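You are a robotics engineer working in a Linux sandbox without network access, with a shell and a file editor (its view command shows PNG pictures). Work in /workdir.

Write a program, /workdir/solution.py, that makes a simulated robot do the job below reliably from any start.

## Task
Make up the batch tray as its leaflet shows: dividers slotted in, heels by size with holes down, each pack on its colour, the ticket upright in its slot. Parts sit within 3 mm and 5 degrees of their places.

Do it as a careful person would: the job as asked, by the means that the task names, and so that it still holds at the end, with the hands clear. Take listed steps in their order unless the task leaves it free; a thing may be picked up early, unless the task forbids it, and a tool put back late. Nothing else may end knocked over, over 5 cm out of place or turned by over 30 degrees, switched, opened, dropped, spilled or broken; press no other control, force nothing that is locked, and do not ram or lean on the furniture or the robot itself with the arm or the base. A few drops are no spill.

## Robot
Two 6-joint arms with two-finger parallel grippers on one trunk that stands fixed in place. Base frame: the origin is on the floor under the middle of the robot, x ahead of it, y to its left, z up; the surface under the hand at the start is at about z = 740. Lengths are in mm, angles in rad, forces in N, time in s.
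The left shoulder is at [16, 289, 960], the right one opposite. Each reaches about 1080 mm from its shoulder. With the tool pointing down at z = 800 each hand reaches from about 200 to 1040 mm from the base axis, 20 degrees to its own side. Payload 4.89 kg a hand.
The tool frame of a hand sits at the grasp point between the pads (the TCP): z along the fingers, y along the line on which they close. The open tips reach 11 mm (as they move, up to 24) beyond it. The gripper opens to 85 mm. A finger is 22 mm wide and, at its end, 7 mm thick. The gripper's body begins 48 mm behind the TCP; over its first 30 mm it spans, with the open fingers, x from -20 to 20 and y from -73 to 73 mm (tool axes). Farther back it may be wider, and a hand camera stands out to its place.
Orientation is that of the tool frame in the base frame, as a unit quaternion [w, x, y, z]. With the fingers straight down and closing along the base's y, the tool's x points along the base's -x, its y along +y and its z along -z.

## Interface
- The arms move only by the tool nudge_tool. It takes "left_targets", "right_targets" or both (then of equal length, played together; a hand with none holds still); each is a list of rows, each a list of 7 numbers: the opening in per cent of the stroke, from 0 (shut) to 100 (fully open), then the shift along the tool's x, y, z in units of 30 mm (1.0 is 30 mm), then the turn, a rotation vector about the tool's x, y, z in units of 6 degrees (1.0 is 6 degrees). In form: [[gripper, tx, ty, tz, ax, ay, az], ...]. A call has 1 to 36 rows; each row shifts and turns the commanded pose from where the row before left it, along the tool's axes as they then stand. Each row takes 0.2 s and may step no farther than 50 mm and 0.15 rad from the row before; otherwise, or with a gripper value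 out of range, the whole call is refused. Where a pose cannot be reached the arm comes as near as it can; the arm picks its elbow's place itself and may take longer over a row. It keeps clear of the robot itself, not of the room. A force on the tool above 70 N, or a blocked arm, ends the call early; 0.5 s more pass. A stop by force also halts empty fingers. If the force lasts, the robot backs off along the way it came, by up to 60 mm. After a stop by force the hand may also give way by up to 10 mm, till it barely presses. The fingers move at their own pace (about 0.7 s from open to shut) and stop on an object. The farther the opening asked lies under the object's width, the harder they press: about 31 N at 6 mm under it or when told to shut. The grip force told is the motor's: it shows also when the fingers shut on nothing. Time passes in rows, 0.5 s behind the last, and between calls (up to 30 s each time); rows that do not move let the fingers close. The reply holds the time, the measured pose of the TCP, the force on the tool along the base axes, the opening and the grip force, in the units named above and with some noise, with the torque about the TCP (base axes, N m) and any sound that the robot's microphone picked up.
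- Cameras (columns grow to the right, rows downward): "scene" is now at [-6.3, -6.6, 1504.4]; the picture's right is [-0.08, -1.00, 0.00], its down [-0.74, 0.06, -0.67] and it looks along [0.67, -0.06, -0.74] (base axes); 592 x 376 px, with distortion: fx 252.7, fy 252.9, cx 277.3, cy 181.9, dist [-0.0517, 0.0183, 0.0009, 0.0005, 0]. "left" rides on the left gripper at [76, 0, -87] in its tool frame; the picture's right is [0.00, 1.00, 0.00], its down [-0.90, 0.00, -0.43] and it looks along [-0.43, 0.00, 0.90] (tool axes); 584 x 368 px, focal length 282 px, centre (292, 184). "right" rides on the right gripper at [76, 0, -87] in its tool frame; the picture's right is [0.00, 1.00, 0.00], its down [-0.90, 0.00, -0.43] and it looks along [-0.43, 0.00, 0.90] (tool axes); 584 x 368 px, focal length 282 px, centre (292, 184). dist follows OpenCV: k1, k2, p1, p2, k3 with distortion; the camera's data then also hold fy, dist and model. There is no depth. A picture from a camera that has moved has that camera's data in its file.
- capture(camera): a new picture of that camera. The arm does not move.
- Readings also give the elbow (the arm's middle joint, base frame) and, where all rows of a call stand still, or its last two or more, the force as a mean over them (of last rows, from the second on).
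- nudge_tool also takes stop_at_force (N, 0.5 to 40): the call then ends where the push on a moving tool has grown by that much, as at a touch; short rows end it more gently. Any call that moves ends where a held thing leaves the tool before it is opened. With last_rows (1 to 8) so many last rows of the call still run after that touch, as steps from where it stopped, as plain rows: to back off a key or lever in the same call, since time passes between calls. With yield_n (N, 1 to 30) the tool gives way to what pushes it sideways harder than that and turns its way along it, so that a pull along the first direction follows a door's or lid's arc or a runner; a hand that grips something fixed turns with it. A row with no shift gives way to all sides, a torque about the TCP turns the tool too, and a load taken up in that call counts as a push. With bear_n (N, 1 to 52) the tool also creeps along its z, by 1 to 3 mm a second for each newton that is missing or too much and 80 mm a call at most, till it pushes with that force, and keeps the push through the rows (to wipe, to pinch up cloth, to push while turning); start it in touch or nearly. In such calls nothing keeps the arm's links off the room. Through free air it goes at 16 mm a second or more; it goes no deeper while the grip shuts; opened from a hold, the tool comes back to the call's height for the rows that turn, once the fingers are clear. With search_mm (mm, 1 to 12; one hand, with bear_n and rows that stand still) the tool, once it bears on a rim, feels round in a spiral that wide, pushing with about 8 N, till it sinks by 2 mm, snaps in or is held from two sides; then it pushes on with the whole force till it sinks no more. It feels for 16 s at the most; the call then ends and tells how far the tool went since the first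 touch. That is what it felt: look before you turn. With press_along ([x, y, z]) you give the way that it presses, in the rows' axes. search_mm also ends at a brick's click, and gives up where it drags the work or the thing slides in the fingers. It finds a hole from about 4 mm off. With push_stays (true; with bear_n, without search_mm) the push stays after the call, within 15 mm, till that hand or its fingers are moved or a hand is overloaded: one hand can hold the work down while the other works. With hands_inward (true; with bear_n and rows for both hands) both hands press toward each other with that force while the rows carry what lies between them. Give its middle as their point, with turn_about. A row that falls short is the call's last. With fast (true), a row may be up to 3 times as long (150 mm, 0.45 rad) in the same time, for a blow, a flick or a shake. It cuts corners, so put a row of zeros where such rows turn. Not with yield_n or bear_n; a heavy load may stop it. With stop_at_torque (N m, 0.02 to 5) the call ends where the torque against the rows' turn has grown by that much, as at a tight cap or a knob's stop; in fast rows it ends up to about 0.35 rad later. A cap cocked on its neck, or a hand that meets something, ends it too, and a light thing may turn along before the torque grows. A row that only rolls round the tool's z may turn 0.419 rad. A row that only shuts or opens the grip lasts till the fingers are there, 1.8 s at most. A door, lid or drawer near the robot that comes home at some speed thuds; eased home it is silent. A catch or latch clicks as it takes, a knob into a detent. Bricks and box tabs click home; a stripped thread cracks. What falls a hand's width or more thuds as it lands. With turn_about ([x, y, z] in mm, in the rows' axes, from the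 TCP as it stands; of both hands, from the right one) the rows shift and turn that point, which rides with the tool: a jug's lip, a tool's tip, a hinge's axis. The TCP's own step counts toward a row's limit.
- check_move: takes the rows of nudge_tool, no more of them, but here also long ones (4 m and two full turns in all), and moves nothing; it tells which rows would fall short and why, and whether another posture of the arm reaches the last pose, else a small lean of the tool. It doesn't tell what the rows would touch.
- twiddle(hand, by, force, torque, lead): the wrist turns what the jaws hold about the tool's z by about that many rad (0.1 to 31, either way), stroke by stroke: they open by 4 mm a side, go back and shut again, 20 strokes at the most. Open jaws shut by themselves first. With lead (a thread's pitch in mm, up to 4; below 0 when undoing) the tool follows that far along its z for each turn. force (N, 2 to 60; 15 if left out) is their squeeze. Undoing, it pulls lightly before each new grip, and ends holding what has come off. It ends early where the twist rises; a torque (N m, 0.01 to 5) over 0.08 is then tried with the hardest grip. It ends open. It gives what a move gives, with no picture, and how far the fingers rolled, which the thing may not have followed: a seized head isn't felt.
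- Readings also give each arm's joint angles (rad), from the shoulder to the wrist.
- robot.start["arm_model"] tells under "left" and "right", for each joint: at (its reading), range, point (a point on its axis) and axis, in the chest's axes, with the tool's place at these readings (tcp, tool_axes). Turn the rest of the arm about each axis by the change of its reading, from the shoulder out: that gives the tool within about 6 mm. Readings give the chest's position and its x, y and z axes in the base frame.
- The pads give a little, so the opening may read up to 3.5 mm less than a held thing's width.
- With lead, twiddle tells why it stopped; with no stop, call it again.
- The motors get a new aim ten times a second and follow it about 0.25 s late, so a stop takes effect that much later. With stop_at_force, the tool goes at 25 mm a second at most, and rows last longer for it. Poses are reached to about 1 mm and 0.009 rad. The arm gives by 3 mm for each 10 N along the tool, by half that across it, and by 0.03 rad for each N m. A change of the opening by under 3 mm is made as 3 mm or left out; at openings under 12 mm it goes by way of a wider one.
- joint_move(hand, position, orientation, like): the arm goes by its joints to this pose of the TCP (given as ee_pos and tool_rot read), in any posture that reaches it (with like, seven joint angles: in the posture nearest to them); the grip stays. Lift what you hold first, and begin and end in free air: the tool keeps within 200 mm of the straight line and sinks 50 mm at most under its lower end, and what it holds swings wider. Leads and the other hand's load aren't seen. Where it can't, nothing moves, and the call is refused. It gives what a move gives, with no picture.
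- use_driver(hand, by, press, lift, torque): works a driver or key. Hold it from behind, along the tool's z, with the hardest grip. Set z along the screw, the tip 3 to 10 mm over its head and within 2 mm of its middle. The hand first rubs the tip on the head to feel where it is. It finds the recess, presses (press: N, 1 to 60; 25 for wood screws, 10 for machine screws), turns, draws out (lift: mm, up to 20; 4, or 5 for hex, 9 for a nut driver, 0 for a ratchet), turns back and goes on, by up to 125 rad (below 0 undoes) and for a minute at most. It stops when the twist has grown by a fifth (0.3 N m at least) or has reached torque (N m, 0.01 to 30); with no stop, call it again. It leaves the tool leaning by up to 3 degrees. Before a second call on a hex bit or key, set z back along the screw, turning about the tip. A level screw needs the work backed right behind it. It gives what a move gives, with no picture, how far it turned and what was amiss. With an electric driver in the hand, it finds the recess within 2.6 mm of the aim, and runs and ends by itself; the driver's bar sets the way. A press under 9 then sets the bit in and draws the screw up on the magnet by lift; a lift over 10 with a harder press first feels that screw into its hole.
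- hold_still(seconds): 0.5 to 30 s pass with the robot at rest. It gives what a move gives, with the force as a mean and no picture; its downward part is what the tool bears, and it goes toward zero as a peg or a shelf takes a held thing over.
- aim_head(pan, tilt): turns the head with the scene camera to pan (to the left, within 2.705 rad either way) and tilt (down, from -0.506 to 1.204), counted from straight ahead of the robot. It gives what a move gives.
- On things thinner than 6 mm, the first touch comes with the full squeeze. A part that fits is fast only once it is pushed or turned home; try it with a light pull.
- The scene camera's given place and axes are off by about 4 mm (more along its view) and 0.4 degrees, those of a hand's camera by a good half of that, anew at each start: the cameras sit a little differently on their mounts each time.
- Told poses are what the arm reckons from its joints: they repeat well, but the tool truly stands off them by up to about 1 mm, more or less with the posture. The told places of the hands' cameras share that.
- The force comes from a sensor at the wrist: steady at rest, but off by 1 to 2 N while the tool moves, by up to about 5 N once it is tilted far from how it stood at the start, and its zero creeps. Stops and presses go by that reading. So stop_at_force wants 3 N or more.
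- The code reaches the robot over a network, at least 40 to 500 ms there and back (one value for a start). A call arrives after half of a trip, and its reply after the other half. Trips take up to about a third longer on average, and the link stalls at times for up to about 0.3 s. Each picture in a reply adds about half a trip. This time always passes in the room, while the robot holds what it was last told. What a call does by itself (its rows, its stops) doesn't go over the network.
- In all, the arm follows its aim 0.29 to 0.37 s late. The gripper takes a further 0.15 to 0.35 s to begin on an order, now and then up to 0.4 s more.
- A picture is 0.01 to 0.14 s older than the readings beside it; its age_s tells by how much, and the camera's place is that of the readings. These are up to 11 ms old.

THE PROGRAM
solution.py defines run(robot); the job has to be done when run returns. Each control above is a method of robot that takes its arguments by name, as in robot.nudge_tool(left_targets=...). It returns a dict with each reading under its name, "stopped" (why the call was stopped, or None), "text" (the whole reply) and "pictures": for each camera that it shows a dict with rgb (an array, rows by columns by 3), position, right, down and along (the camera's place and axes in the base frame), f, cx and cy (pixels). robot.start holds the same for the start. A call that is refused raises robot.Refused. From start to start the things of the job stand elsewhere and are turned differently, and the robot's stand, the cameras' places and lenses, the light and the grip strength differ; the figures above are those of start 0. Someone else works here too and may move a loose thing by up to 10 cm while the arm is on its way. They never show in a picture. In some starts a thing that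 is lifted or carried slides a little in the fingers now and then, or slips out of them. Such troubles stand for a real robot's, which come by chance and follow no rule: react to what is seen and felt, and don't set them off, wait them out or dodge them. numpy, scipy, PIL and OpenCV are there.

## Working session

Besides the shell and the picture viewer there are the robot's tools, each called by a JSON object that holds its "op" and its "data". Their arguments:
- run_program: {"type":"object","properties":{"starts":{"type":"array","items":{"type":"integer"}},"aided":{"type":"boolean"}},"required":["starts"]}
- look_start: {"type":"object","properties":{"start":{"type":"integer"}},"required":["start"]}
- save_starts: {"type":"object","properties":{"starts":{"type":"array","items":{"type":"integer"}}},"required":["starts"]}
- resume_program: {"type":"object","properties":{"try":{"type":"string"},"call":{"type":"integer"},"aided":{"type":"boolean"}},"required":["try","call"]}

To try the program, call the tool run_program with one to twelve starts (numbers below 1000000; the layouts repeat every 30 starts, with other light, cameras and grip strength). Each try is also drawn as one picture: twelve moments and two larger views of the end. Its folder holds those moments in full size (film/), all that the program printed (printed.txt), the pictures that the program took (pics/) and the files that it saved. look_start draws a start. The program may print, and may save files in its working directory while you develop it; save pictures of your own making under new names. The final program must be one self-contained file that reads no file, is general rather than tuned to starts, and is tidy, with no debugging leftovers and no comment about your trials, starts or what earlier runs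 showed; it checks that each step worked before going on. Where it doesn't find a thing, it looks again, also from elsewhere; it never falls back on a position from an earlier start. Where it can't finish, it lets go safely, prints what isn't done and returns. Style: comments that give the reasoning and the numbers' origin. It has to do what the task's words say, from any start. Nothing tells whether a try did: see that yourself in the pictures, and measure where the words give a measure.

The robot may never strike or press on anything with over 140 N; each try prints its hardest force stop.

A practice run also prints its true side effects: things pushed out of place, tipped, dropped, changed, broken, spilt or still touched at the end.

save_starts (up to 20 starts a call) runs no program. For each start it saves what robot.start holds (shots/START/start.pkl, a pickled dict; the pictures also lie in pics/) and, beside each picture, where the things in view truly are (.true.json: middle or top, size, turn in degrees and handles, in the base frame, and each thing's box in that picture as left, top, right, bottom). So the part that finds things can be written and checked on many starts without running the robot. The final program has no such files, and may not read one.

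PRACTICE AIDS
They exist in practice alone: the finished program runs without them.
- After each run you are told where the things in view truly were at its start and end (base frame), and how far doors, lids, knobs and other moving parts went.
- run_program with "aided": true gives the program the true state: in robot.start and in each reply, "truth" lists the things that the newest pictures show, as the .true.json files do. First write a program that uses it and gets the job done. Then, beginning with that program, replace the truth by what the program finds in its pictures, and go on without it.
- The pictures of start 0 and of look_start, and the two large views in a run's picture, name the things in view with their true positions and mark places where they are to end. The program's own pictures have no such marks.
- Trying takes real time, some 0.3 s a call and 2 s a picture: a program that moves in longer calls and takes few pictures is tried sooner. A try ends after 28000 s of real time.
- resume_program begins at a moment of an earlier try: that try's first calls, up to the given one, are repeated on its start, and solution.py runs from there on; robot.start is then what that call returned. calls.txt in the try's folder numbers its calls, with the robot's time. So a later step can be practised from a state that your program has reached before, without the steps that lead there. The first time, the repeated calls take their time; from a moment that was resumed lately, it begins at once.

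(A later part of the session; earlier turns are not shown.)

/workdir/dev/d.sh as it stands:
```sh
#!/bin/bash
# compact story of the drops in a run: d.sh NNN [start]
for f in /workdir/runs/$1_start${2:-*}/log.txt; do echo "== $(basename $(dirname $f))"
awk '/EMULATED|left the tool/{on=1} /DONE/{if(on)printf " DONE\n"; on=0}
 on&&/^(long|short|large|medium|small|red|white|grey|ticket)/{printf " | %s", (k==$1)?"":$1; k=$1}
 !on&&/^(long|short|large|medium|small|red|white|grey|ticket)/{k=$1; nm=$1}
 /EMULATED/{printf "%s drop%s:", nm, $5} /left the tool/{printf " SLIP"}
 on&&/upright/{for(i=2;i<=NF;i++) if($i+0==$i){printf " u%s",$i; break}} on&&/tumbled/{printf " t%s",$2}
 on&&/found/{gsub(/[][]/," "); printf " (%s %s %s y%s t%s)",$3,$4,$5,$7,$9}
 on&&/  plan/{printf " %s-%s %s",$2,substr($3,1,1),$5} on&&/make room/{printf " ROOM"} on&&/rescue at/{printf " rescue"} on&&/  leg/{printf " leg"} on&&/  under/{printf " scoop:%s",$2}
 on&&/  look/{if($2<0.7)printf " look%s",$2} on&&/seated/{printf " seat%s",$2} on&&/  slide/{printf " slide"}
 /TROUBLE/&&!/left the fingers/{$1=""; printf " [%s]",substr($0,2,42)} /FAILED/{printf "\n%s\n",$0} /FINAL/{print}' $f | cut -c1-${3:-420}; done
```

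```bash
cd /workdir && dev/d.sh 046 '*' 4000 | sed -E 's/ u[0-9.]+ t([0-9.]+) \([^)]*\) \| / \1/g; s/rescue leg slide/S/g' | cut -c1-400
```

```text
== 046_start159
ticket drop2: 0.97 leg 0.99 S 0.96 S 0.99 S 0.99 S 0.91 rescue scoop:True seat1.2 DONE
FINAL [] [0.5 0.2 0.4 0.1 1.3 0.2 0.7 1.  0.6 0.5 0.9 0.2 1.1 1. ]
== 046_start160
 [the fingers did not get hold of the medium]ticket drop7: 0.99 S 0.98 S 1.0 S 1.0 S 1.0 S 0.83 rescue scoop:True seat2.1 DONE
FINAL [] [0.6 0.2 0.2 0.4 0.1 1.  1.  1.5 0.1 0.3 1.5 0.7 1.5 1.5]
== 046_start161
 [the fingers did not get hold of the medium]ticket drop5: 0.93 leg 0.92 leg 0.97 S 0.98 leg 0.99 S 0.99 S 0.93 S 0.9 S 0.9 S 0.83 rescue scoop:True seat2.3 DONE
FINAL [] [0.  0.1 0.1 0.1 1.7 1.2 1.1 1.  1.2 0.8 1.5 1.1 0.4 1.2]
== 046_start162
ticket drop7: 0.99 S 1.0 S 0.98 S 0.98 S 0.99 S 0.9 rescue scoop:True seat4.3 DONE
FINAL [] [0.4 0.3 0.2 0.2 0.9 1.4 0.6 1.  0.4 0.9 0.8 0.3 1.3 1.8]
== 046_start163
 [the fingers did not get hold of the small ]ticket drop4: 0.99 S 0.99 S 0.95 S 1.0 S 0.88 rescue scoop:True seat1.8 DONE
FINAL [] [0.1 0.1 0.1 0.  1.2 0.9 0.4 1.4 0.6 1.3 0.5 0.3 1.3 1.3]
== 046_start164
 SLIP u0.92 (0.7 0.1 0. y0.4 t0) |  Plan-l 25.8 [the fingers did not get hold of the large ] u0.95 (0.7 -0.2 0. y-0.4 t0) |  Plan-l 9.5 DONE
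ticket drop4: 1.0 leg 1.0 S 1.0 S 1.0 S 1.0 S 1.0 rescue scoop:True seat0.5 DONE
FINAL [] [0.3 0.2 0.1 0.3 0.5 0.9 0.9 1.3 1.9 0.1 0.8 1.3 2.1 1.2]
== 046_start165
 [the fingers did not get hold of the small ] [the fingers did not get hold of the small ] [the fingers did not get hold of the small ]ticket drop8: 0.99 S 0.97 S 0.99 S 0.99 S 0.99 S 0.99 S 0.99 S 0.99 S 0.99 S 0.99 S 0.99 rescue scoop:True seat2.6 DONE
FINAL [] [0.  0.  0.  0.3 1.  1.5 0.4 0.7 1.3 0.1 1.7 1.6 1.3 1. ]
== 046_start166
ticket drop7: 0.92 Plan-r 6.2 seat0.7 DONE
FINAL [] [0.1 0.  0.4 0.5 0.3 1.3 1.2 0.3 0.2 1.5 1.4 0.4 0.7 1.4]
```

```bash
cd /workdir && cat build.sh && wc src/*.py && grep -B6 -A8 'did not get hold' runs/046_start165/log.txt | cut -c1-220 | head -120
```

```text
#!/bin/bash
# dev build by default; "final" strips the development lines
cd /workdir
if [ "$1" = final ]; then cat src/[1-9]*.py | grep -v '#DEV$' > solution.py; else cat src/[1-9]*.py dev/log.py > solution.py; fi
python3 -m py_compile solution.py && wc -l solution.py
    81    305   2096 src/1_head.py
   306   2266  16528 src/2_shapes.py
   334   2345  17997 src/3_vision.py
   181   1100   8584 src/4_arms.py
   271   1958  15377 src/5_scene.py
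   486   3823  28321 src/6_plan.py
   654   4281  36530 src/7_job.py
  2313  16078 125433 total
  DONE medium heel [0.6  0.75 0.53]
small heel t=377.7 at [924.57 359.12 740.     0.     0.    95.23] off [-257.6   367.8    -6.      0.      0.    174.77]
  plan Plan left price 5.7 grasp 0.0 to [-119.  -78.    6.   -0.]
  #163 picture left
  look 1.0 [ 0.35 -0.62 -0.33] TRUE-est [-0.5  0.2  0. ] yaw 0.1 tilt 0
  failed 1.1000289277612378 31.8 [0.5, 0.1, 0.6]
TROUBLE the fingers did not get hold of the small heel
  #171 picture left
  #173 picture left
  #175 picture left
  upright small heel 0.97 [960.25 449.59 740.     0.     0.    95.89]
  found TRUE-est [-0.7 -0.7  0. ] yaw 0.1 tilt 0
small heel t=412.1 at [960.25 449.59 740.     0.     0.    95.89] off [-340.08  419.31   -6.      0.      0.    175.43]
  plan Plan left price 42.7 grasp 4.7 to [-119.  -78.    6.   -0.]
  #177 picture left
  look 1.0 [-0.13 -0.14 -0.44] TRUE-est [-0.5 -0.6  0. ] yaw 0.5 tilt 0
  #179 t=426.2 stopped: stopped in row 6 (left hand): the force on the tool changed by as much as was asked; the commanded pose now lies on the row's line, as far along as the tool got []
  failed 23.729062514418747 44.4 [2.4, -0.3, 0.1]
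TROUBLE the fingers did not get hold of the small heel
  #184 picture left
  #186 picture left
  #188 picture left
  upright small heel 0.97 [960.24 449.41 740.     0.     0.    96.13]
  found TRUE-est [-0.5 -0.7  0. ] yaw -0.1 tilt 0
small heel t=442.2 at [960.24 449.41 740.     0.     0.    96.13] off [-339.91  419.27   -6.      0.      0.    175.67]
  plan Plan left price 43.8 grasp 4.7 to [-119.  -78.    6.   -0.]
  #190 picture left
  look 1.0 [ 0.29 -0.37 -0.5 ] TRUE-est [-0.8 -0.3  0. ] yaw 0.4 tilt 0
  #192 t=452.9 stopped: stopped in row 7 (left hand): the force on the tool changed by as much as was asked; the commanded pose now lies on the row's line, as far along as the tool got []
  failed 24.128585866791752 44.8 [1.9, -1.2, -0.1]
TROUBLE the fingers did not get hold of the small heel
  #197 picture left
  #199 picture left
  #201 picture left
  upright small heel 0.97 [960.3  449.42 740.     0.     0.    95.86]
  found TRUE-est [-0.5 -0.7  0. ] yaw 0.1 tilt 0
small heel t=472.6 at [960.3  449.42 740.     0.     0.    95.86] off [-339.91  419.33   -6.      0.      0.    175.4 ]
  plan Plan left price 48.2 grasp 16.0 to [-119.  -78.    6.   -0.]
  #203 picture left
```

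```bash
cd /workdir && grep -A16 't=472.6' runs/046_start165/log.txt | cut -c1-220; ls runs/046_start165/pics | sed -n 1,200p | tr '\n' ' '; cat dev/pic.py; cat dev/d.sh
```

```text
small heel t=472.6 at [960.3  449.42 740.     0.     0.    95.86] off [-339.91  419.33   -6.      0.      0.    175.4 ]
  plan Plan left price 48.2 grasp 16.0 to [-119.  -78.    6.   -0.]
  #203 picture left
  look 1.0 [ 0.12 -0.41  0.31] TRUE-est [-0.6 -0.2  0. ] yaw -0.2 tilt 0
  grip 45.8 of 46.0 opening 67 [0.3, 0.0, 0.4]
  carry lifts [0 0 0 0 0 0 0 0 0 0 0 0 0 0 0 0 0 0 0 0 0 0 0 0 1 1 1 1 0 0 0]
  #209 picture left
  held TRUE-est [-0.3  0.7  0.8] yaw -0.3 tilt 0
  tray 0.98 [ 0.05  0.96 -0.14]
  #211 t=504.6 stopped: stopped in row 15 (left hand): the force on the tool changed by as much as was asked; the commanded pose now lies on the row's line, as far along as the tool got []
  down: fall 0.0 left 0.3
  #215 picture left
  look 0.99 [-0.74  0.33  0.16] TRUE-est [ 0.2 -0.1  0. ] yaw -0.5 tilt 0
  tray 0.96 [-0.03  0.17 -0.09]
  DONE small heel [-0.59 -0.03  0.25]
small heel t=509.1 at [ 604.46 -464.25  740.      0.      0.     86.19] off [412.64 -96.13  -6.     0.     0.   165.95]
  plan Plan right price 4.7 grasp 0.0 to [-37. -78.   6.   0.]
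000_left.json 000_left.png 000_right.json 000_right.png 000_scene.json 000_scene.png 002_left.json 002_left.png 003_right.json 003_right.png 006_left.json 006_left.png 007_right.json 007_right.png 009_left.json 009_left.png 011_right.json 011_right.png 015_right.json 015_right.png 017_right.json 017_right.png 020_right.json 020_right.png 024_left.json 024_left.png 026_left.json 026_left.png 029_left.json 029_left.png 032_left.json 032_left.png 040_left.json 040_left.png 052_left.json 052_left.png 055_left.json 055_left.png 063_left.json 063_left.png 074_left.json 074_left.png 077_left.json 077_left.png 084_left.json 084_left.png 095_left.json 095_left.png 097_left.json 097_left.png 104_left.json 104_left.png 115_left.json 115_left.png 118_right.json 118_right.png 126_right.json 126_right.png 132_right.json 132_right.png 136_left.json 136_left.png 143_left.json 143_left.png 150_left.json 150_left.png 152_left.json 152_left.png 159_left.json 159_left.png 166_left.json 166_left.png 169_right.json 169_right.png 176_right.json 176_right.png 182_right.json 182_right.png 186_left.json 186_left.png 195_left.json 195_left.png 197_left.json 197_left.png 206_left.json 206_left.png 208_left.json 208_left.png 210_left.json 210_left.png 213_left.json 213_left.png 220_left.json 220_left.png 222_left.json 222_left.png 224_left.json 224_left.png 227_left.json 227_left.png 234_left.json 234_left.png 236_left.json 236_left.png 239_left.json 239_left.png 241_left.json 241_left.png 248_left.json 248_left.png 254_left.json 254_left.png 257_right.json 257_right.png 264_right.json 264_right.png 270_right.json 270_right.png 272_right.json 272_right.png 279_right.json 279_right.png 285_right.json 285_right.png 288_right.json 288_right.png 294_right.json 294_right.png 300_right.json 300_right.png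 303_right.json 303_right.png 309_right.json 309_right.png 315_right.json 315_right.png 317_right.json 317_right.png 325_right.json 325_right.png 327_right.json 327_right.png 329_right.json 329_right.png 334_left.json 334_left.png 344_right.json 344_right.png 346_right.json 346_right.png 348_right.json 348_right.png 352_left.json 352_left.png 354_left.json 354_left.png 356_left.json 356_left.png 360_left.json 360_left.png 371_right.json 371_right.png 373_right.json 373_right.png 375_right.json 375_right.png 377_right.json 377_right.png 379_right.json 379_right.png 381_right.json 381_right.png 386_right.json 386_right.png 395_right.json 395_right.png 397_right.json 397_right.png 399_right.json 399_right.png 401_right.json 401_right.png 404_right.json 404_right.png 406_right.json 406_right.png 410_right.json 410_right.png 419_right.json 419_right.png 421_right.json 421_right.png 423_right.json 423_right.png 426_right.json 426_right.png 428_right.json 428_right.png 430_right.json 430_right.png exec(open('/workdir/dev/lib.py').read())
# usage: pic.py out scale run:call run:call ...
out,sc=sys.argv[1],float(sys.argv[2]); ims=[]; cache={}
for a in sys.argv[3:]:
    r,k=a.split(':'); r=glob.glob(f'/workdir/runs/{r}')[0]
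    V=cache.setdefault(r,None) or loadrun(r); cache[r]=V
    v=V[int(k)] if int(k)>0 else list(V.values())[int(k)]
    im=cv2.resize(np.ascontiguousarray(v.rgb[...,::-1]),None,fx=sc,fy=sc,interpolation=cv2.INTER_CUBIC)
    cv2.putText(im,a+' '+v.hand,(3,14),0,.5,(0,255,0),1); ims.append(im)
n=2 if len(ims)<=4 else 3
n=min(n,len(ims))
while len(ims)%n: ims.append(ims[0]*0)
cv2.imwrite(out,np.vstack([np.hstack(ims[i:i+n]) for i in range(0,len(ims),n)]))
#!/bin/bash
# compact story of the drops in a run: d.sh NNN [start]
for f in /workdir/runs/$1_start${2:-*}/log.txt; do echo "== $(basename $(dirname $f))"
awk '/EMULATED|left the tool/{on=1} /DONE/{if(on)printf " DONE\n"; on=0}
 on&&/^(long|short|large|medium|small|red|white|grey|ticket)/{printf " | %s", (k==$1)?"":$1; k=$1}
 !on&&/^(long|short|large|medium|small|red|white|grey|ticket)/{k=$1; nm=$1}
 /EMULATED/{printf "%s drop%s:", nm, $5} /left the tool/{printf " SLIP"}
 on&&/upright/{for(i=2;i<=NF;i++) if($i+0==$i){printf " u%s",$i; break}} on&&/tumbled/{printf " t%s",$2}
 on&&/found/{gsub(/[][]/," "); printf " (%s %s %s y%s t%s)",$3,$4,$5,$7,$9}
 on&&/  plan/{printf " %s-%s %s",$2,substr($3,1,1),$5} on&&/make room/{printf " ROOM"} on&&/rescue at/{printf " rescue"} on&&/  leg/{printf " leg"} on&&/  under/{printf " scoop:%s",$2}
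 on&&/  look/{if($2<0.7)printf " look%s",$2} on&&/seated/{printf " seat%s",$2} on&&/  slide/{printf " slide"}
 /TROUBLE/&&!/left the fingers/{$1=""; printf " [%s]",substr($0,2,42)} /FAILED/{printf "\n%s\n",$0} /FINAL/{print}' $f | cut -c1-${3:-420}; done
```

```bash
cd /workdir && sed -n 1,330p src/7_job.py
```

```text
# -------------------------------------------------------------------------------------- job

WORK_AREA = ((750.0, 0.0), (400.0, 660.0))      # middle and half size of the bench within reach
TRAVEL = BENCH + 140.0      # an empty hand at this height is over everything on the bench
PARKED = {hand: flat(450, 520 * SIDE[hand], 1100) @ DOWN for hand in HANDS}
# Of the 3 mm and 5 degrees allowed, 0.7 mm and 1 degree are kept for the error of sight. A part is
# put closer than that, so that the last inspection does not fail it for a second error of sight.
STILL_GOOD, NEAR_ENOUGH = (2.3, 4 * DEG), (1.8, 2.8 * DEG)
MOST_TRIES = 24     # moves of one part; a fallen ticket alone takes some eight


class Job:
    def __init__(self, robot):
        self.arms, self.scene = Arms(robot), None
        self.tray_lost = False
        self.undone = None      # the steps still to do, once the parts have been found

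    # ---- getting about

    @staticmethod
    def overhead(hand, pose):
        return drawn_in(hand, raised(pose, max(0.0, TRAVEL - pose[2, 3])))

    def travel(self, hand, goal):
        """Take an empty hand to goal, over the top of everything."""
        way = [self.overhead(hand, self.arms.aim[hand]), self.overhead(hand, goal), goal]
        if self.arms.move(hand, *way) or np.linalg.norm(self.arms.pose(hand)[:3, 3] - goal[:3, 3]) > 10:
            raise Trouble(f"the {hand} hand did not get where it should")

    def park(self, hand):
        if np.linalg.norm(self.arms.aim[hand][:3, 3] - PARKED[hand][:3, 3]) > 10:
            self.travel(hand, PARKED[hand])

    def feel(self, hand, goal, force=4.0, slow=8.0):
        """Go to goal with a stop at touch, the last slow mm at 5 mm a second. Returns the way left."""
        left = goal[:3, 3] - self.arms.aim[hand][:3, 3]
        near = frame(-slow * left / max(np.linalg.norm(left), slow)) @ goal
        way = path(hand, self.arms.aim[hand], near, 4.0, 0.03) + path(hand, near, goal, 1.0, 0.01)
        self.arms.play({hand: way}, stop_at_force=force)
        return float(np.linalg.norm(goal[:3, 3] - self.arms.pose(hand)[:3, 3]))

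    def withdraw(self, hand):
        """Draw the fingers back along themselves, and open them wide once they are out of the cells."""
        tool = self.arms.aim[hand]
        self.arms.move(hand, tool @ frame((0, 0, -24)), step=8.0)
        self.arms.opening[hand] = STROKE
        self.arms.move(hand, tool @ frame((0, 0, -34)), hovering(tool))

    # ---- looking

    def overview(self, shift=0.0):
        """Six pictures from 430 mm up that take in the bench; shift moves them for a second opinion."""
        views = []
        for x, y, yaw, pitch in ((740, 250, 0, 27), (840, 480, -90, 10), (545, 370, 0, 12)):
            goals = {hand: camera_at((x - abs(shift) / 2, (y + shift) * SIDE[hand], 1170), yaw * SIDE[hand] * DEG, pitch * DEG)
                     for hand in HANDS}
            if min(self.arms.aim[hand][2, 3] for hand in HANDS) < 1000:      # under the leaflets' tops
                for hand in HANDS:
                    self.park(hand)
            self.arms.move_both(goals)
            views += [self.arms.view(hand) for hand in HANDS]
        return views

    def look_round(self, point, reach, turn=0):
        """Pictures of a point from three sides, by the empty hand that gets there best."""
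        poses = {hand: [] for hand in HANDS if not self.arms.load[hand]}
        for hand, side in itertools.product(poses, (-1, 0, 1)):
            options = [(abs(swing - 75) / 10 + (slant - 22) / 4, camera_on(point, reach, (side * swing + turn) * DEG, slant * DEG))
                       for swing in (75, 50, 25) for slant in (22, 32, 42)]
            poses[hand] += by_price(option for option in options if Posture(hand, option[1]).possible())[:1]
        hand = min(poses, key=lambda hand: sum(price - 100 for price, _ in poses[hand]) - SIDE[hand] * point[1] / 1000)
        if not poses[hand]:
            raise Trouble("a place to look at is out of reach")
        self.park(OTHER[hand])
        self.arms.opening[hand] = STROKE
        views = []
        for _, pose in poses[hand]:
            self.travel(hand, pose)
            views.append(self.arms.view(hand))
        return views

    @staticmethod
    def sweep_for_tray(views, model, centre, half):
        sweep = Sweep(views, centre, half, np.hypot(*INSIDE), cell=4.0)
        found = sweep.likeliest(model, frame((0, 0, BENCH)), np.arange(0, 360, 4) * DEG, count=4, most_points=400)
        return best_fit(views, model, found, reaches=(10, 8, 5, 3, 2, 1), least=0.1)

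    def set_up(self):
        """Find the tray, correct both cameras' mounts on its prints and find the parts."""
        model = tray_model()
        for shift in (0, -70, 70):
            views, close = self.overview(shift), []
            _, tray = self.sweep_for_tray(views, model, *WORK_AREA)
            for hand in ("right", "left"):
                self.park(OTHER[hand])
                # Turned and slanted differently, so that a mount's shifts and turns can be told apart.
                for yaw, slant in ((-80, 20), (0, 25), (80, 5)):
                    pose = camera_on(tray[:3, 3], 275, yaw * DEG * SIDE[hand], slant * DEG)
                    if Posture(hand, pose).possible():
                        self.travel(hand, pose)
                        close.append(self.arms.view(hand))
            tray, mounts = calibrate(views + close, model, tray)
            scores = [agreement([view], model, tray) for view in close]
            log('tray', show(tray), mounts, np.array(scores)); _pickle.dump((tray, mounts), open('cal.pickle', 'wb'))  #DEV
            if len(scores) >= 4 and min(scores) > 0.6:
                self.scene, self.arms.mount = Scene(tray), mounts
                return self.take_stock(views, close)
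        raise Trouble("the tray was not found")

    def take_stock(self, views, close):
        scene, rack = self.scene, Model()
        for name, y in RACK:
            rack.join(DIVIDERS[name].upright, flat(0, y, 0))
        found = Sweep(views + close, *WORK_AREA, 210, cell=3.0).likeliest(
            rack, frame((0, 0, BENCH + DIVIDERS["long"].rest)), np.arange(0, 360, 2) * DEG, count=5, most_points=250)
        score, pose = best_fit(views + close, rack, found, reaches=(8, 5, 3, 2, 1))
        log('rack', score, show(pose))  #DEV
        if score > 0.5:
            scene.rack = raised(pose, BENCH - pose[2, 3])
            for name, y in RACK[::-1]:
                part = next(part for part in scene.parts if part.kind is DIVIDERS[name] and part.pose is None)
                scene.settle(part, pose @ flat(0, y, 0))
        sweep = Sweep(views + close, *WORK_AREA, max(kind.half_length for kind in PACKS) + 8)
        for part in scene.parts:
            if part.kind.family != "divider":
                score, pose = scene.find_upright(part, sweep)
                log(' ', part.kind, round(score, 2), show(pose)[[0, 1, 5]] if score else None)  #DEV
                # From so far up, a drawing on a leaflet can pass for a part, so doubtful ones get a closer look.
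                if score > SURE + 0.1:
                    scene.settle(part, pose)
                elif score:
                    part.lose(pose[:3, 3])
        for part in scene.parts:
            if part.pose is None:
                self.find(part)
        tray = apply(scene.tray, corners((-168, 168), (-125, 140), (0, RIM)))
        rack = [] if scene.rack is None else [apply(scene.rack, corners((-107, 107), (-55, 55), (0, 15)))]
        scene.surroundings = Surroundings(views, [tray] + rack + [apply(part.pose, part.kind.body) for part in scene.parts])

    def follow_tray(self, views):
        """Correct the tray's place on pictures that show some of it. Returns False if it is not where it was."""
        scene = self.scene
        score, tray = fit(views, scene.tray_model(), scene.tray, spread=(3, 3, 0, 0, 0, 0.003 * len(views) ** 2), least=0.02)
        log('  tray', round(score, 2), showd(scene.tray, tray)[[0, 1, 5]])  #DEV
        self.tray_lost = score < 0.45
        if not self.tray_lost:
            scene.move_tray(tray)
        return not self.tray_lost

    def find_tray(self):
        scene = self.scene
        for turn in (0, 20, -20):
            views = self.look_round(scene.tray[:3, 3], 360, turn)
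            score, tray = self.sweep_for_tray(views, scene.tray_model(), scene.tray[:2, 3], 130)
            if score > 0.45:
                scene.move_tray(tray)
                self.tray_lost = False
                return views
        raise Trouble("the tray is no longer to be seen")

    def sight(self, part, views, centre, half):
        sweep = Sweep(views, centre, half, part.kind.half_length + 45, cell=2.0 if np.max(half) < 200 else 3.0)
        upright = self.scene.find_upright(part, sweep)
        log('  upright', part.kind, round(upright[0], 2), show(upright[1]) if upright[0] else None)  #DEV
        if upright[0] > CERTAIN:
            return upright
        tumbled = self.scene.find_tumbled(part, sweep)
        log('  tumbled', round(tumbled[0], 2), show(tumbled[1]) if tumbled[0] else None)  #DEV
        # With three more ways to move, a tumbled model always fits a little better, also to a part that lies level.
        if upright[0] >= 0.94 * tumbled[0] or upright[0] > 0.55 and np.abs(
                apply(upright[1], part.kind.body) - apply(tumbled[1], part.kind.body)).max() < 5:
            return max(upright[0], tumbled[0]), upright[1]
        return tumbled

    def find(self, part):
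        """Look for a part round where it was last, and then all over the bench."""
        kind, near = part.kind, part.near
        dump(self, part)  #DEV
        for shift in (0, -70, 70, None):
            if near is not None:
                point = np.r_[near[:2], BENCH + 20]
                # Far enough off to take in the part after a move or a fall of 130 mm.
                score, pose = self.sight(part, self.look_round(point, 260 + 0.7 * kind.half_length, (shift or 0) / 5), point[:2], 130)
                if score > SURE:
                    log('  found', true_error(self.arms, kind, pose))  #DEV
                    return self.scene.settle(part, pose)
                part.ruled_out.append(point)
            if shift is not None:
                score, pose = self.sight(part, self.overview(shift), *WORK_AREA)
                near = (pose @ kind.middle)[:3, 3] if score else None
        raise Trouble(f"the {kind} was not found")

    def measure(self, part, views, expected):
        """Measure a part on close pictures. Returns False if it is not about there."""
        kind, starts = part.kind, [expected]
        if not is_level(expected):
            spread = (1, 1, 1, 0.02, 0.005, 0.005)
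        elif not kind.faces:
            # A pack fits almost as well when slid along its own arc, so the fit starts from several places.
            spread = LYING
            starts = [expected @ flat(x, 0, 0, yaw * DEG) for x in (0, -5, 5) for yaw in (0, -4, 4)]
        elif kind is TICKET and len(views) > 1:
            spread = STANDING
        else:
            # A plate is seen edge on, and only the rack gives its notches a plain background to tell its place along.
            spread = (0 if kind is TICKET or self.scene.over_tray(expected) else 2, 30, 0, 0, 0, 0.02)
        model = kind.model(expected).among(self.scene.relief(without=part))
        score, pose = best_fit(views, model, starts, spread=spread, least=0.15)
        log('  look', round(score, 2), showd(expected, pose)[[0, 1, 5]], true_error(self.arms, kind, pose))  #DEV
        if score < 0.55 or spread is STANDING and not stands_yellow(views, pose):
            part.lose((expected @ kind.middle)[:3, 3])
        else:
            part.pose = kind.straightened(pose) if spread is STANDING else pose
        return part.pose is not None

    def check(self, part, hand, expected):
        """Measure a part, and the tray with it, on a picture from right over it."""
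        kind, view = part.kind, self.arms.view(hand)
        if not self.measure(part, [view], expected):
            raise Trouble(f"the {kind} is not where it should be")
        pose = part.pose
        if self.scene.over_tray(pose):
            before = self.scene.tray
            self.follow_tray([view])
            if kind.faces and is_level(pose):       # its place along is not seen, but it goes with the tray
                pose = pose @ frame(((inverse(pose) @ self.scene.tray @ inverse(before) @ pose)[0, 3], 0, 0))
        self.scene.settle(part, pose)

    def inspect(self):
        """Measure all that is in the tray once more, since a later step may have touched an earlier one's part."""
        views = self.look_round(self.scene.tray[:3, 3], 300)
        if not self.follow_tray(views):
            views = self.find_tray()
        for part in self.scene.contents():
            self.measure(part, views, part.pose)

    # ---- taking a part

    def hover_over(self, part, plan):
        """Bring the hand over a part and look once more. Returns the tool's pose for the grasp."""
        self.park(OTHER[plan.hand])
        self.arms.opening[plan.hand] = STROKE
        self.travel(plan.hand, hovering(part.pose @ plan.grasp.take))
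        self.check(part, plan.hand, part.pose)
        return part.pose @ plan.grasp.take

    def approach(self, hand, tool, opening):
        """Set the fingers, which takes three rows, and go down to 40 mm before tool."""
        self.arms.opening[hand] = opening
        self.arms.move(hand, *3 * [hovering(tool)], tool @ frame((0, 0, -40)))

    def seize(self, part, plan):
        """Grip a part where it lies. Returns its pose."""
        arms, hand, grasp, kind = self.arms, plan.hand, plan.grasp, part.kind
        planned, planner = part.pose @ grasp.take, Planner(self.scene, part)
        tool = self.hover_over(part, plan)
        pose, opening = part.pose, Planner(self.scene, part).opening(grasp, tool)
        if opening is None and within(planned, tool, NEAR_ENOUGH):      # a tight place, where the touch has to decide
            opening = planner.opening(grasp, planned)
        if opening is None:
            raise Trouble(f"there is no room for the fingers at the {kind}")
        self.approach(hand, tool, opening)
        part.lose((pose @ kind.middle)[:3, 3])
        left = self.feel(hand, tool)
        if left > 3 or not arms.shut_on(hand, grasp.width):
            log('  failed', left, arms.width(hand), arms.reading[hand + '_ft_force'])  #DEV
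            part.shunned.append(tool)
            arms.grip(hand, opening)
            self.withdraw(hand)
            raise Trouble(f"the fingers did not get hold of the {kind}")
        log('  grip', arms.width(hand), 'of', round(grasp.width, 1), 'opening', round(opening), arms.reading[hand + '_ft_force'])  #DEV
        return pose

    def take(self, part, plan):
        self.seize(part, plan)
        part.slides, tool = 0, self.arms.aim[plan.hand]
        # Straight up, but the ticket has to leave its stand along its own upright.
        way_out = (tool @ inverse(plan.grasp.hold))[:3, 2] if part.kind is TICKET else np.array([0, 0, 1])
        self.arms.move(plan.hand, frame(20 * way_out) @ tool, step=6.0)

    def carry(self, part, hand, grasp, end):
        """Carry a part to the tool pose end, no higher than what is in the way asks for."""
        start, relief, surroundings = self.arms.aim[hand], self.scene.relief(), self.scene.surroundings
        body = apply(inverse(grasp.hold), part.kind.body)
        whole = np.r_[body, hand_points(round(grasp.width))[::5]]
        level = raised(start, max(0.0, end[2, 3] - start[2, 3]))
        way = [level] + path(hand, level, end, 10.0, 0.035)
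        # Whatever the pictures leave in doubt at either end has been dared already.
        dared = max(surroundings.doubt(pose, whole) for pose in (start, end))
        lifts = [max(clearance(part.kind) + relief.lift_needed(pose, whole),
                     next((lift for lift in range(0, 90, 15) if surroundings.doubt(raised(pose, lift), whole) <= dared), 90))
                 for pose in way]
        way = [drawn_in(hand, raised(pose, lift)) for pose, lift in zip(way, ndimage.maximum_filter1d(lifts, 7))]
        log('  carry lifts', np.round(ndimage.maximum_filter1d(lifts, 7)[::3]).astype(int))  #DEV
        if self.arms.move(hand, *way[:-1:3], way[-1], step=33.0, turn=0.11):
            raise Trouble(f"the {part.kind} was held up on its way")

    def hand_over(self, part, relay):
        arms, first, second = self.arms, relay.hand, relay.onward
        self.carry(part, first, relay.grasp, relay.goal @ relay.grasp.hold)
        tool = arms.pose(first) @ inverse(relay.grasp.hold) @ second.grasp.hold
        arms.opening[second.hand] = 30.0
        self.travel(second.hand, tool @ frame((0, 0, -100)))
        arms.move(second.hand, tool @ frame((0, 0, -30)))
        met = self.feel(second.hand, tool) > 3
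        log('  relay', met, showd(tool, arms.pose(second.hand)))  #DEV
        if met or not arms.shut_on(second.hand, second.grasp.width):
            arms.grip(second.hand, 30.0)
            self.withdraw(second.hand)
            raise Trouble(f"the {part.kind} could not be handed over")
        arms.let_go(first, 12.0)
        self.withdraw(first)
        self.park(first)

    # ---- putting it down

    def slot_in(self, hand, kind, hold, seat):
        """Bring a plate part way into its slot. Returns its seat as corrected by touch, or None if it does not go in.

        It has about a millimetre of play along itself. So one end goes in first, short of its wall, and
        is pushed up to it; the other end then swings down about the place where it touches.
        """
        arms, half, depth = self.arms, kind.half_length, BENCH + RIM - seat[2, 3]
        # A divider's end must stay between its ribs. Its other end stays over the rim even if it has swung in the fingers.
        short, over, inside, rise = (6.0, 20.0, 9.0, 14.0) if kind is TICKET else (2.2, 12.0, 16.0, 30.0)
        slope = rise / (2 * half)

        def tilted(way, back, inside, slope):
            end = frame((way * (half - back), 0, depth), (0, way * slope, 0))
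```

```bash
cd /workdir && python3 dev/pic.py /tmp/a.png 1.3 046_start165:177 046_start165:190 046_start165:203 046_start165:199; sed -n 330,660p src/7_job.py
```

```text
            end = frame((way * (half - back), 0, depth), (0, way * slope, 0))
            return seat @ end @ frame((-way * half, 0, -inside)) @ hold

        way = min((1, -1), key=lambda way: Posture(hand, tilted(way, short, -over, slope)).stretch)
        arms.move(hand, tilted(way, short, -over, slope), step=6.0, turn=0.03)
        left = self.feel(hand, tilted(way, short, inside, slope))
        log('  end in', round(left, 1), arms.reading[hand + '_ft_force'])  #DEV
        # The ticket's slot is a funnel, where it may rub; on the rim it would have stopped the whole way short.
        if left > (inside - 2 if kind is TICKET else 4):
            return None
        inside -= left if left > 2 else 0
        arms.move(hand, tilted(way, -short, inside, slope), step=0.6, stop_at_force=3)
        wall = way * offset(tilted(way, 0, inside, slope) @ inverse(hold), arms.aim[hand] @ inverse(hold))[0]
        log('  at wall', bool(arms.reading['stopped']), round(wall, 1), arms.reading[hand + '_ft_force'])  #DEV
        seat = seat @ frame((way * (wall - (2.0 if kind is TICKET else 0.7)), 0, 0))
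        arms.move(hand, tilted(way, 0, inside, 0), step=1.5, turn=0.015, stop_at_force=8)
        log('  level', bool(arms.reading['stopped']), arms.reading[hand + '_ft_force'], arms.reading[hand + '_ft_torque'])  #DEV
        return seat

    def lower(self, part, plan):
        """Carry a held part to its goal and down. Returns its pose, or None if it does not get there."""
        arms, scene, hand, grasp, kind = self.arms, self.scene, plan.hand, plan.grasp, part.kind
        goal = plan.goal
        self.carry(part, hand, grasp, raised(goal, BENCH + RIM + clearance(kind) - goal[2, 3]) @ grasp.hold)
        if scene.over_tray(goal):
            place, view = inverse(scene.tray) @ goal, arms.view(hand)
            view.hide(apply(arms.pose(hand) @ inverse(grasp.hold), kind.body), margin=8)
            log('  held', true_error(arms, kind, arms.pose(hand) @ inverse(grasp.hold)))  #DEV
            if not self.follow_tray([view]):
                return None
            goal = scene.tray @ place
        tool = goal @ grasp.hold
        if kind.faces and any(within(scene.tray @ place, goal, NEAR_ENOUGH) for place in PLACES[kind]):
            seat = self.slot_in(hand, kind, grasp.hold, goal)
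            tool = None if seat is None else seat @ grasp.hold
        else:
            arms.move(hand, raised(tool, arms.aim[hand][2, 3] - tool[2, 3]), step=10.0)
        if tool is None:
            arrived = False
        elif kind.family in ("heel", "pack"):
            fall = Planner(scene, part).fall(grasp, tool)
            # A heel that falls the last few millimetres lands a fifth of that toward its heavy back.
            drift = goal[:3, 0] * fall / 5 * (kind.family == "heel")
            left = self.feel(hand, frame(-drift) @ raised(tool, fall))
            log('  down: fall', round(fall, 1), 'left', round(left, 1))  #DEV
            arrived = left + fall < 13      # it may have sunk in the fingers, but on a divider it would stop 22 mm up
        else:
            left = self.feel(hand, raised(tool, -8), force=6, slow=12) - 8      # it may have slid up in the fingers
            log('  seated', round(left, 1), arms.reading[hand + '_ft_force'])  #DEV
            # A divider may catch part way down. The ticket may have sunk in the fingers, but outside its slot it would stop 16 mm up.
            arrived = left < (10 if kind is TICKET else 2.5) or not scene.over_tray(goal)
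        if arrived:
            return goal
        arms.move(hand, raised(arms.aim[hand], RIM), step=6.0)
        return None

    def deliver(self, part, plan):
        """Put a held part down. One that does not go in has slid in the fingers: it is put aside to be gripped anew."""
        scene, place = self.scene, inverse(self.scene.tray) @ plan.goal

        def lower_at(goals):
            other = Planner(scene, part).onward(plan.hand, plan.grasp, goals)
            return self.lower(part, other) if other else None

        pose = self.lower(part, plan)
        if pose is None and self.tray_lost:
            self.find_tray()
            pose = lower_at([(0, scene.tray @ place)])
        went_in = pose is not None
        if not went_in:
            print(f"The {part.kind} did not go in.")
            aside = [(20 + distance(spot, plan.goal) / 50, spot) for spot in scene.resting_places(part)]
            aside += [] if part.home is None else [(0, part.home)]
            pose = lower_at(aside + [(200, scene.tray @ place)])        # or, with nowhere else to go, once more
            if pose is None:
                raise Trouble(f"the {part.kind} could not be put down")
        self.arms.let_go(plan.hand, RELEASE if part.kind.family in ("heel", "pack") else 14.0)
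        self.withdraw(plan.hand)
        if went_in and is_level(pose):
            self.check(part, plan.hand, pose)
        else:
            part.lose((pose @ part.kind.middle)[:3, 3])

    def drag(self, part, plan, place):
        """Slide a part under the finger tips, which press on it lightly."""
        arms, hand = self.arms, plan.hand
        tool = self.hover_over(part, plan)
        self.approach(hand, tool, plan.grasp.width)
        # A touch 5 mm early is on some other thing, which must not be dragged along.
        if self.feel(hand, raised(tool, 14), slow=1) > 3 or self.feel(hand, raised(tool, -4), force=3.0) > 4 + 5:
            part.shunned.append(tool)
            part.lose(part.pose[:3, 3])
            self.withdraw(hand)
            raise Trouble(f"the fingers met something over the {part.kind}")
        start = arms.aim[hand]
        end = self.scene.tray @ place @ inverse(part.pose) @ start
        pace, push = 1, 4
        if part.kind is CARD and is_level(part.pose):
            # It has far to go. A faster hand needs a harder push to stay in touch, and then gives way by 2 mm.
            pace, push, way = 4, 10, end[:3, 3] - start[:3, 3]
            end = frame(2 * way / max(np.linalg.norm(way), 1)) @ end
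        arms.move(hand, *pace * [start], start, end, end, step=2.0 * pace, turn=0.03 * pace,
                  bear_n=push, press_along=(-start[2, :3]).tolist())
        log('  slide:', showd(end, arms.pose(hand)), arms.reading[hand + '_ft_force'])  #DEV
        arms.move(hand, raised(arms.aim[hand], 10), step=4.0)

    def shift(self, part, plan, place):
        """Slide a pack between the fingers: first at its present height, so that an end comes off a divider."""
        arms, hand, middle = self.arms, plan.hand, part.kind.middle
        pose, goal = self.seize(part, plan), self.scene.tray @ place
        now, then = (pose @ middle)[:3, 3], (goal @ middle)[:3, 3]
        over = flat(*then[:2], now[2] + 1, yaw_of(goal) - yaw_of(pose)) @ frame(-now) @ pose
        arms.move(hand, raised(arms.aim[hand], 1), over @ plan.grasp.hold, step=2.0, turn=0.03, stop_at_force=10)
        self.feel(hand, goal @ plan.grasp.hold)
        log('  slide:', arms.reading[hand + '_ft_force'])  #DEV
        arms.let_go(hand, RELEASE)

    def slide(self, part, plan):
        place, part.slides = inverse(self.scene.tray) @ plan.goal, part.slides + 1
        (self.shift if part.kind.family == "pack" else self.drag)(part, plan, place)
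        self.withdraw(plan.hand)
        self.check(part, plan.hand, self.scene.tray @ place)

    # ---- a ticket that has fallen on its face

    def scooping_place(self, card, goals):
        """The best place at the edge that the robot confirms, since the hand comes in low and near the trunk."""
        for hand in HANDS:
            self.park(hand)
        for place, onward in itertools.islice(CardPlanner(self.scene, card).scoops(goals), 60):
            start = hovering(raised(scooping(place, onward.grasp), -SCOOP_DROP))
            if self.arms.reaches(onward.hand, self.overhead(onward.hand, start), start, scooping(place, onward.grasp)):
                return place, onward
        raise Trouble("there is no place to take the fallen ticket")

    def scoop(self, card, plan):
        """Reach under the ticket's overhanging top, tip it up and grip it."""
        arms, hand = self.arms, plan.hand
        tool = scooping(card.pose, plan.grasp)
        low = raised(tool, -SCOOP_DROP)
        self.park(OTHER[hand])
        self.travel(hand, hovering(low))
        self.approach(hand, low, SCOOP_OPENING)
        there = self.feel(hand, low) < 2
        log('  under', there, showd(low, arms.pose(hand)))  #DEV
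        if there:
            arms.move(hand, tool, step=4.0)
        if not (there and arms.shut_on(hand, plan.grasp.width)):
            arms.grip(hand, SCOOP_OPENING)
            self.withdraw(hand)
            raise Trouble("the fingers did not get under the ticket")
        arms.move(hand, raised(tool, 20), step=6.0)

    def shove(self, card, plan):
        """Push a ticket that lies aslant by its edge. The finger tips would only skid on its slope."""
        hand, tool = plan.hand, self.hover_over(card, plan)
        card.shunned.append(tool)       # so that a push that does nothing is not tried twice
        self.approach(hand, tool, 0)
        if self.feel(hand, tool, force=3.0) < 3:
            self.arms.move(hand, plan.goal @ plan.grasp.hold, step=3.0, stop_at_force=4)
        log('  shove', showd(plan.goal @ plan.grasp.hold, self.arms.pose(hand)), self.arms.reading[hand + '_ft_force'])  #DEV

    def rescue(self, part, goals):
        """It cannot be pinched off the bench. So slide by slide it goes part way over the front edge, to be taken by its faces."""
        card = Part(CARD)
        card.pose, card.shunned = part.pose @ flat(0, 0, 0, np.pi * (part.pose[2, 1] < 0)) @ inverse(TICKET_ON_CARD), part.shunned
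        part.lose(card.pose[:3, 3])
        # On the bench its corners come out up to 3 mm off; the lowest thing for it to rest on is 8 mm high.
        height = apply(card.pose, CARD.body)[:, 2].max() - BENCH
        level = height < 6
        part.slides += not level
        if level:
            card.pose = flat(*card.pose[:2, 3], BENCH, yaw_of(card.pose))
        # Off the stand's foot it is slid, and off anything higher it is pushed; every third try goes the other way.
        if not level and (height > 17) == bool(part.slides % 3) and (plan := CardPlanner(self.scene, card).shove()):
            log('  leg shove', plan.hand, round(plan.price, 1), show(card.pose), '->', show(plan.goal))  #DEV
            self.shove(card, plan)
        else:
            place, onward = self.scooping_place(card, goals)
            log('  rescue at', show(place), onward.hand, onward.price, show(onward.grasp.hold))  #DEV
            if place is card.pose:
                self.scoop(card, onward)
                self.deliver(part, onward)
                return
            plan = CardPlanner(self.scene, card).toward(place, 230 if level else 48)
            if not plan:
                raise Trouble("the fallen ticket cannot be slid toward the bench's edge")
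            log('  leg', plan.hand, round(plan.price, 1), show(card.pose), '->', show(plan.goal))  #DEV
            self.drag(card, plan, inverse(self.scene.tray) @ plan.goal)
            part.lose(0.6 * plan.goal[:3, 3] + 0.4 * card.pose[:3, 3])     # it may have stayed behind the fingers
        self.withdraw(plan.hand)
        self.tray_lost = True       # the ticket can push it along with less force than a stop can be set to

    # ---- the steps

    def advance(self, part, places):
        """Do whatever brings a part nearer to one of its places."""
        kind, planner = part.kind, Planner(self.scene, part)
        dump(self, part)  #DEV
        goals = [(0, self.scene.tray @ place) for place in places]
        goal = goals[0][1]
        log(f'{kind} t={self.arms.reading["clock"]} at', show(part.pose), 'off', showd(goal, part.pose))  #DEV
        in_its_cell = distance(part.pose, goal) < 25 and abs(wrap(yaw_of(part.pose) - yaw_of(goal))) < 50 * DEG
        slides = kind.family == "pack" or kind.family == "heel" and is_level(part.pose)
        slide = planner.slide(goal) if slides and in_its_cell else None
        # A slide is the gentler correction; where three have not done it, the part is lifted out again.
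        if slide and part.slides < 3:
            return self.slide(part, slide)
        plan = planner.move(goals)
        if not plan or plan.price > 30:
            stopovers = [(price + 10, place) for price, place in planner.stopovers(goals)]
            options = [plan, planner.move(stopovers)]
            if kind.family == "divider" and kind.model(part.pose) is not kind.upright:
                home = [] if part.home is None else [(20, part.home)]
                options.append(planner.relay(goals + home + stopovers))
            plan = min(filter(None, options), key=lambda plan: plan.price, default=None)
        if not plan and kind is TICKET and kind.model(part.pose) is not kind.upright:
            return self.rescue(part, goals)
        if not plan and not kind.faces and kind.model(part.pose) is kind.upright and (slide := slide or planner.make_room()):
            log('  make room', showd(part.pose, slide.goal))  #DEV
            return self.slide(part, slide)
        if not plan and kind.all_round:
            plan = planner.righting()
        if not plan:
            part.lose((part.pose @ kind.middle)[:3, 3])
            raise Cornered(f"there is no way to take the {kind}")
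        log(f'  plan {type(plan).__name__} {plan.hand} price {plan.price:.1f} grasp {plan.grasp.price:.1f} to', show(inverse(self.scene.tray) @ plan.goal)[[0, 1, 2, 5]])  #DEV
        self.take(part, plan)
        if isinstance(plan, Relay):
            self.hand_over(part, plan)
            plan = plan.onward
        self.deliver(part, plan)

    def set_down(self, hand):
        """After trouble: lower whatever a hand still holds until it touches, and let go. Returns where."""
        if self.arms.load[hand]:
            with contextlib.suppress(Dropped):
                self.feel(hand, raised(self.arms.aim[hand], BENCH - self.arms.aim[hand][2, 3]))
            point = self.arms.pose(hand)[:3, 3]
            self.arms.let_go(hand, 8.0)
            self.withdraw(hand)
            return point
        return None

    def in_place(self, part, places, limits):
        return part.pose is not None and any(within(self.scene.tray @ place, part.pose, limits) for place in places)

    def bring(self, part, places):
        """Work at a part until it is seen in one of places, which are given in the tray's frame."""
        for attempt in range(MOST_TRIES + 1):
            if self.tray_lost:
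                self.find_tray()
            if part.pose is None:
                self.find(part)
            if self.in_place(part, places, NEAR_ENOUGH if attempt < 4 else STILL_GOOD):
                log('  DONE', part.kind, showd(self.scene.tray @ places[0], part.pose)[[0, 1, 5]])  #DEV
                return
            if attempt < MOST_TRIES:
                try:
                    self.advance(part, places)
                except Trouble as trouble:
                    print(f"Trying again, as {trouble}.")
                    log('TROUBLE', trouble)  #DEV
                    for point in [getattr(trouble, "point", None)] + [self.set_down(hand) for hand in HANDS]:
                        if point is not None:
                            part.lose(point)
                    # The leaflet leaves the order of two like parts free, and the other may be what is in the way.
                    for twin, its_places in self.undone[1:2] if isinstance(trouble, Cornered) else ():
                        if twin.kind is part.kind and twin is not part:
                            self.bring(twin, its_places)
        raise Trouble(f"the {part.kind} would not go into its place")

    def steps(self):
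        """The leaflet's order: each part with its places. A plate that is the same at both ends has two."""
        steps = []
        for kind, places in PLACES.items():
            parts = [part for part in self.scene.parts if part.kind is kind]
            if kind.family == "heel":       # either heel of a pair may go into either cell
                def price(part, place):
                    plan = Planner(self.scene, part).move([(0, self.scene.tray @ place)])
                    return plan.price if plan else 100
                parts = min(parts, parts[::-1], key=lambda parts: sum(map(price, parts, places)))
            share = len(places) // len(parts)
            steps += [(part, places[share * index:share * (index + 1)]) for index, part in enumerate(parts)]
        return steps

    def work(self):
        self.set_up()
        steps = self.steps()
        self.undone = list(steps)
        for _ in range(3):
            while self.undone:
                self.bring(*self.undone[0])
                self.undone.pop(0)
            self.inspect()
            self.undone = [step for step in steps if not self.in_place(*step, STILL_GOOD)]
            log('FINAL', [str(part.kind) for part, _ in self.undone], np.array([min(np.linalg.norm(offset(self.scene.tray @ place, part.pose)[:3]) for place in places) for part, places in steps if part.pose is not None]).round(1))  #DEV
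            if not self.undone:
                return
        raise Trouble("the last inspection keeps finding parts out of place")

    def clear_hands(self):
        for hand in HANDS:
            with contextlib.suppress(Trouble):
                self.set_down(hand)
            with contextlib.suppress(Trouble):
                self.park(hand)


def within(place, pose, limits):
    miss = offset(place, pose)
    return np.linalg.norm(miss[:3]) < limits[0] and np.linalg.norm(miss[3:]) < limits[1]


def run(robot):
    job = Job(robot)
    try:
        job.work()
        print("The tray is made up, and every part was seen in its place.")
    except Exception as trouble:        # whatever it is, the hands still have to let go and come clear
        undone = "everything" if job.undone is None else ", ".join(str(part.kind) for part, _ in job.undone)
        print(f"Stopped, as {trouble}. Not done: {undone or 'the last inspection'}.")
        log('FAILED', trouble, __import__('traceback').format_exc())  #DEV
    job.clear_hands()
    log('END', job.arms.reading['clock'])  #DEV
```

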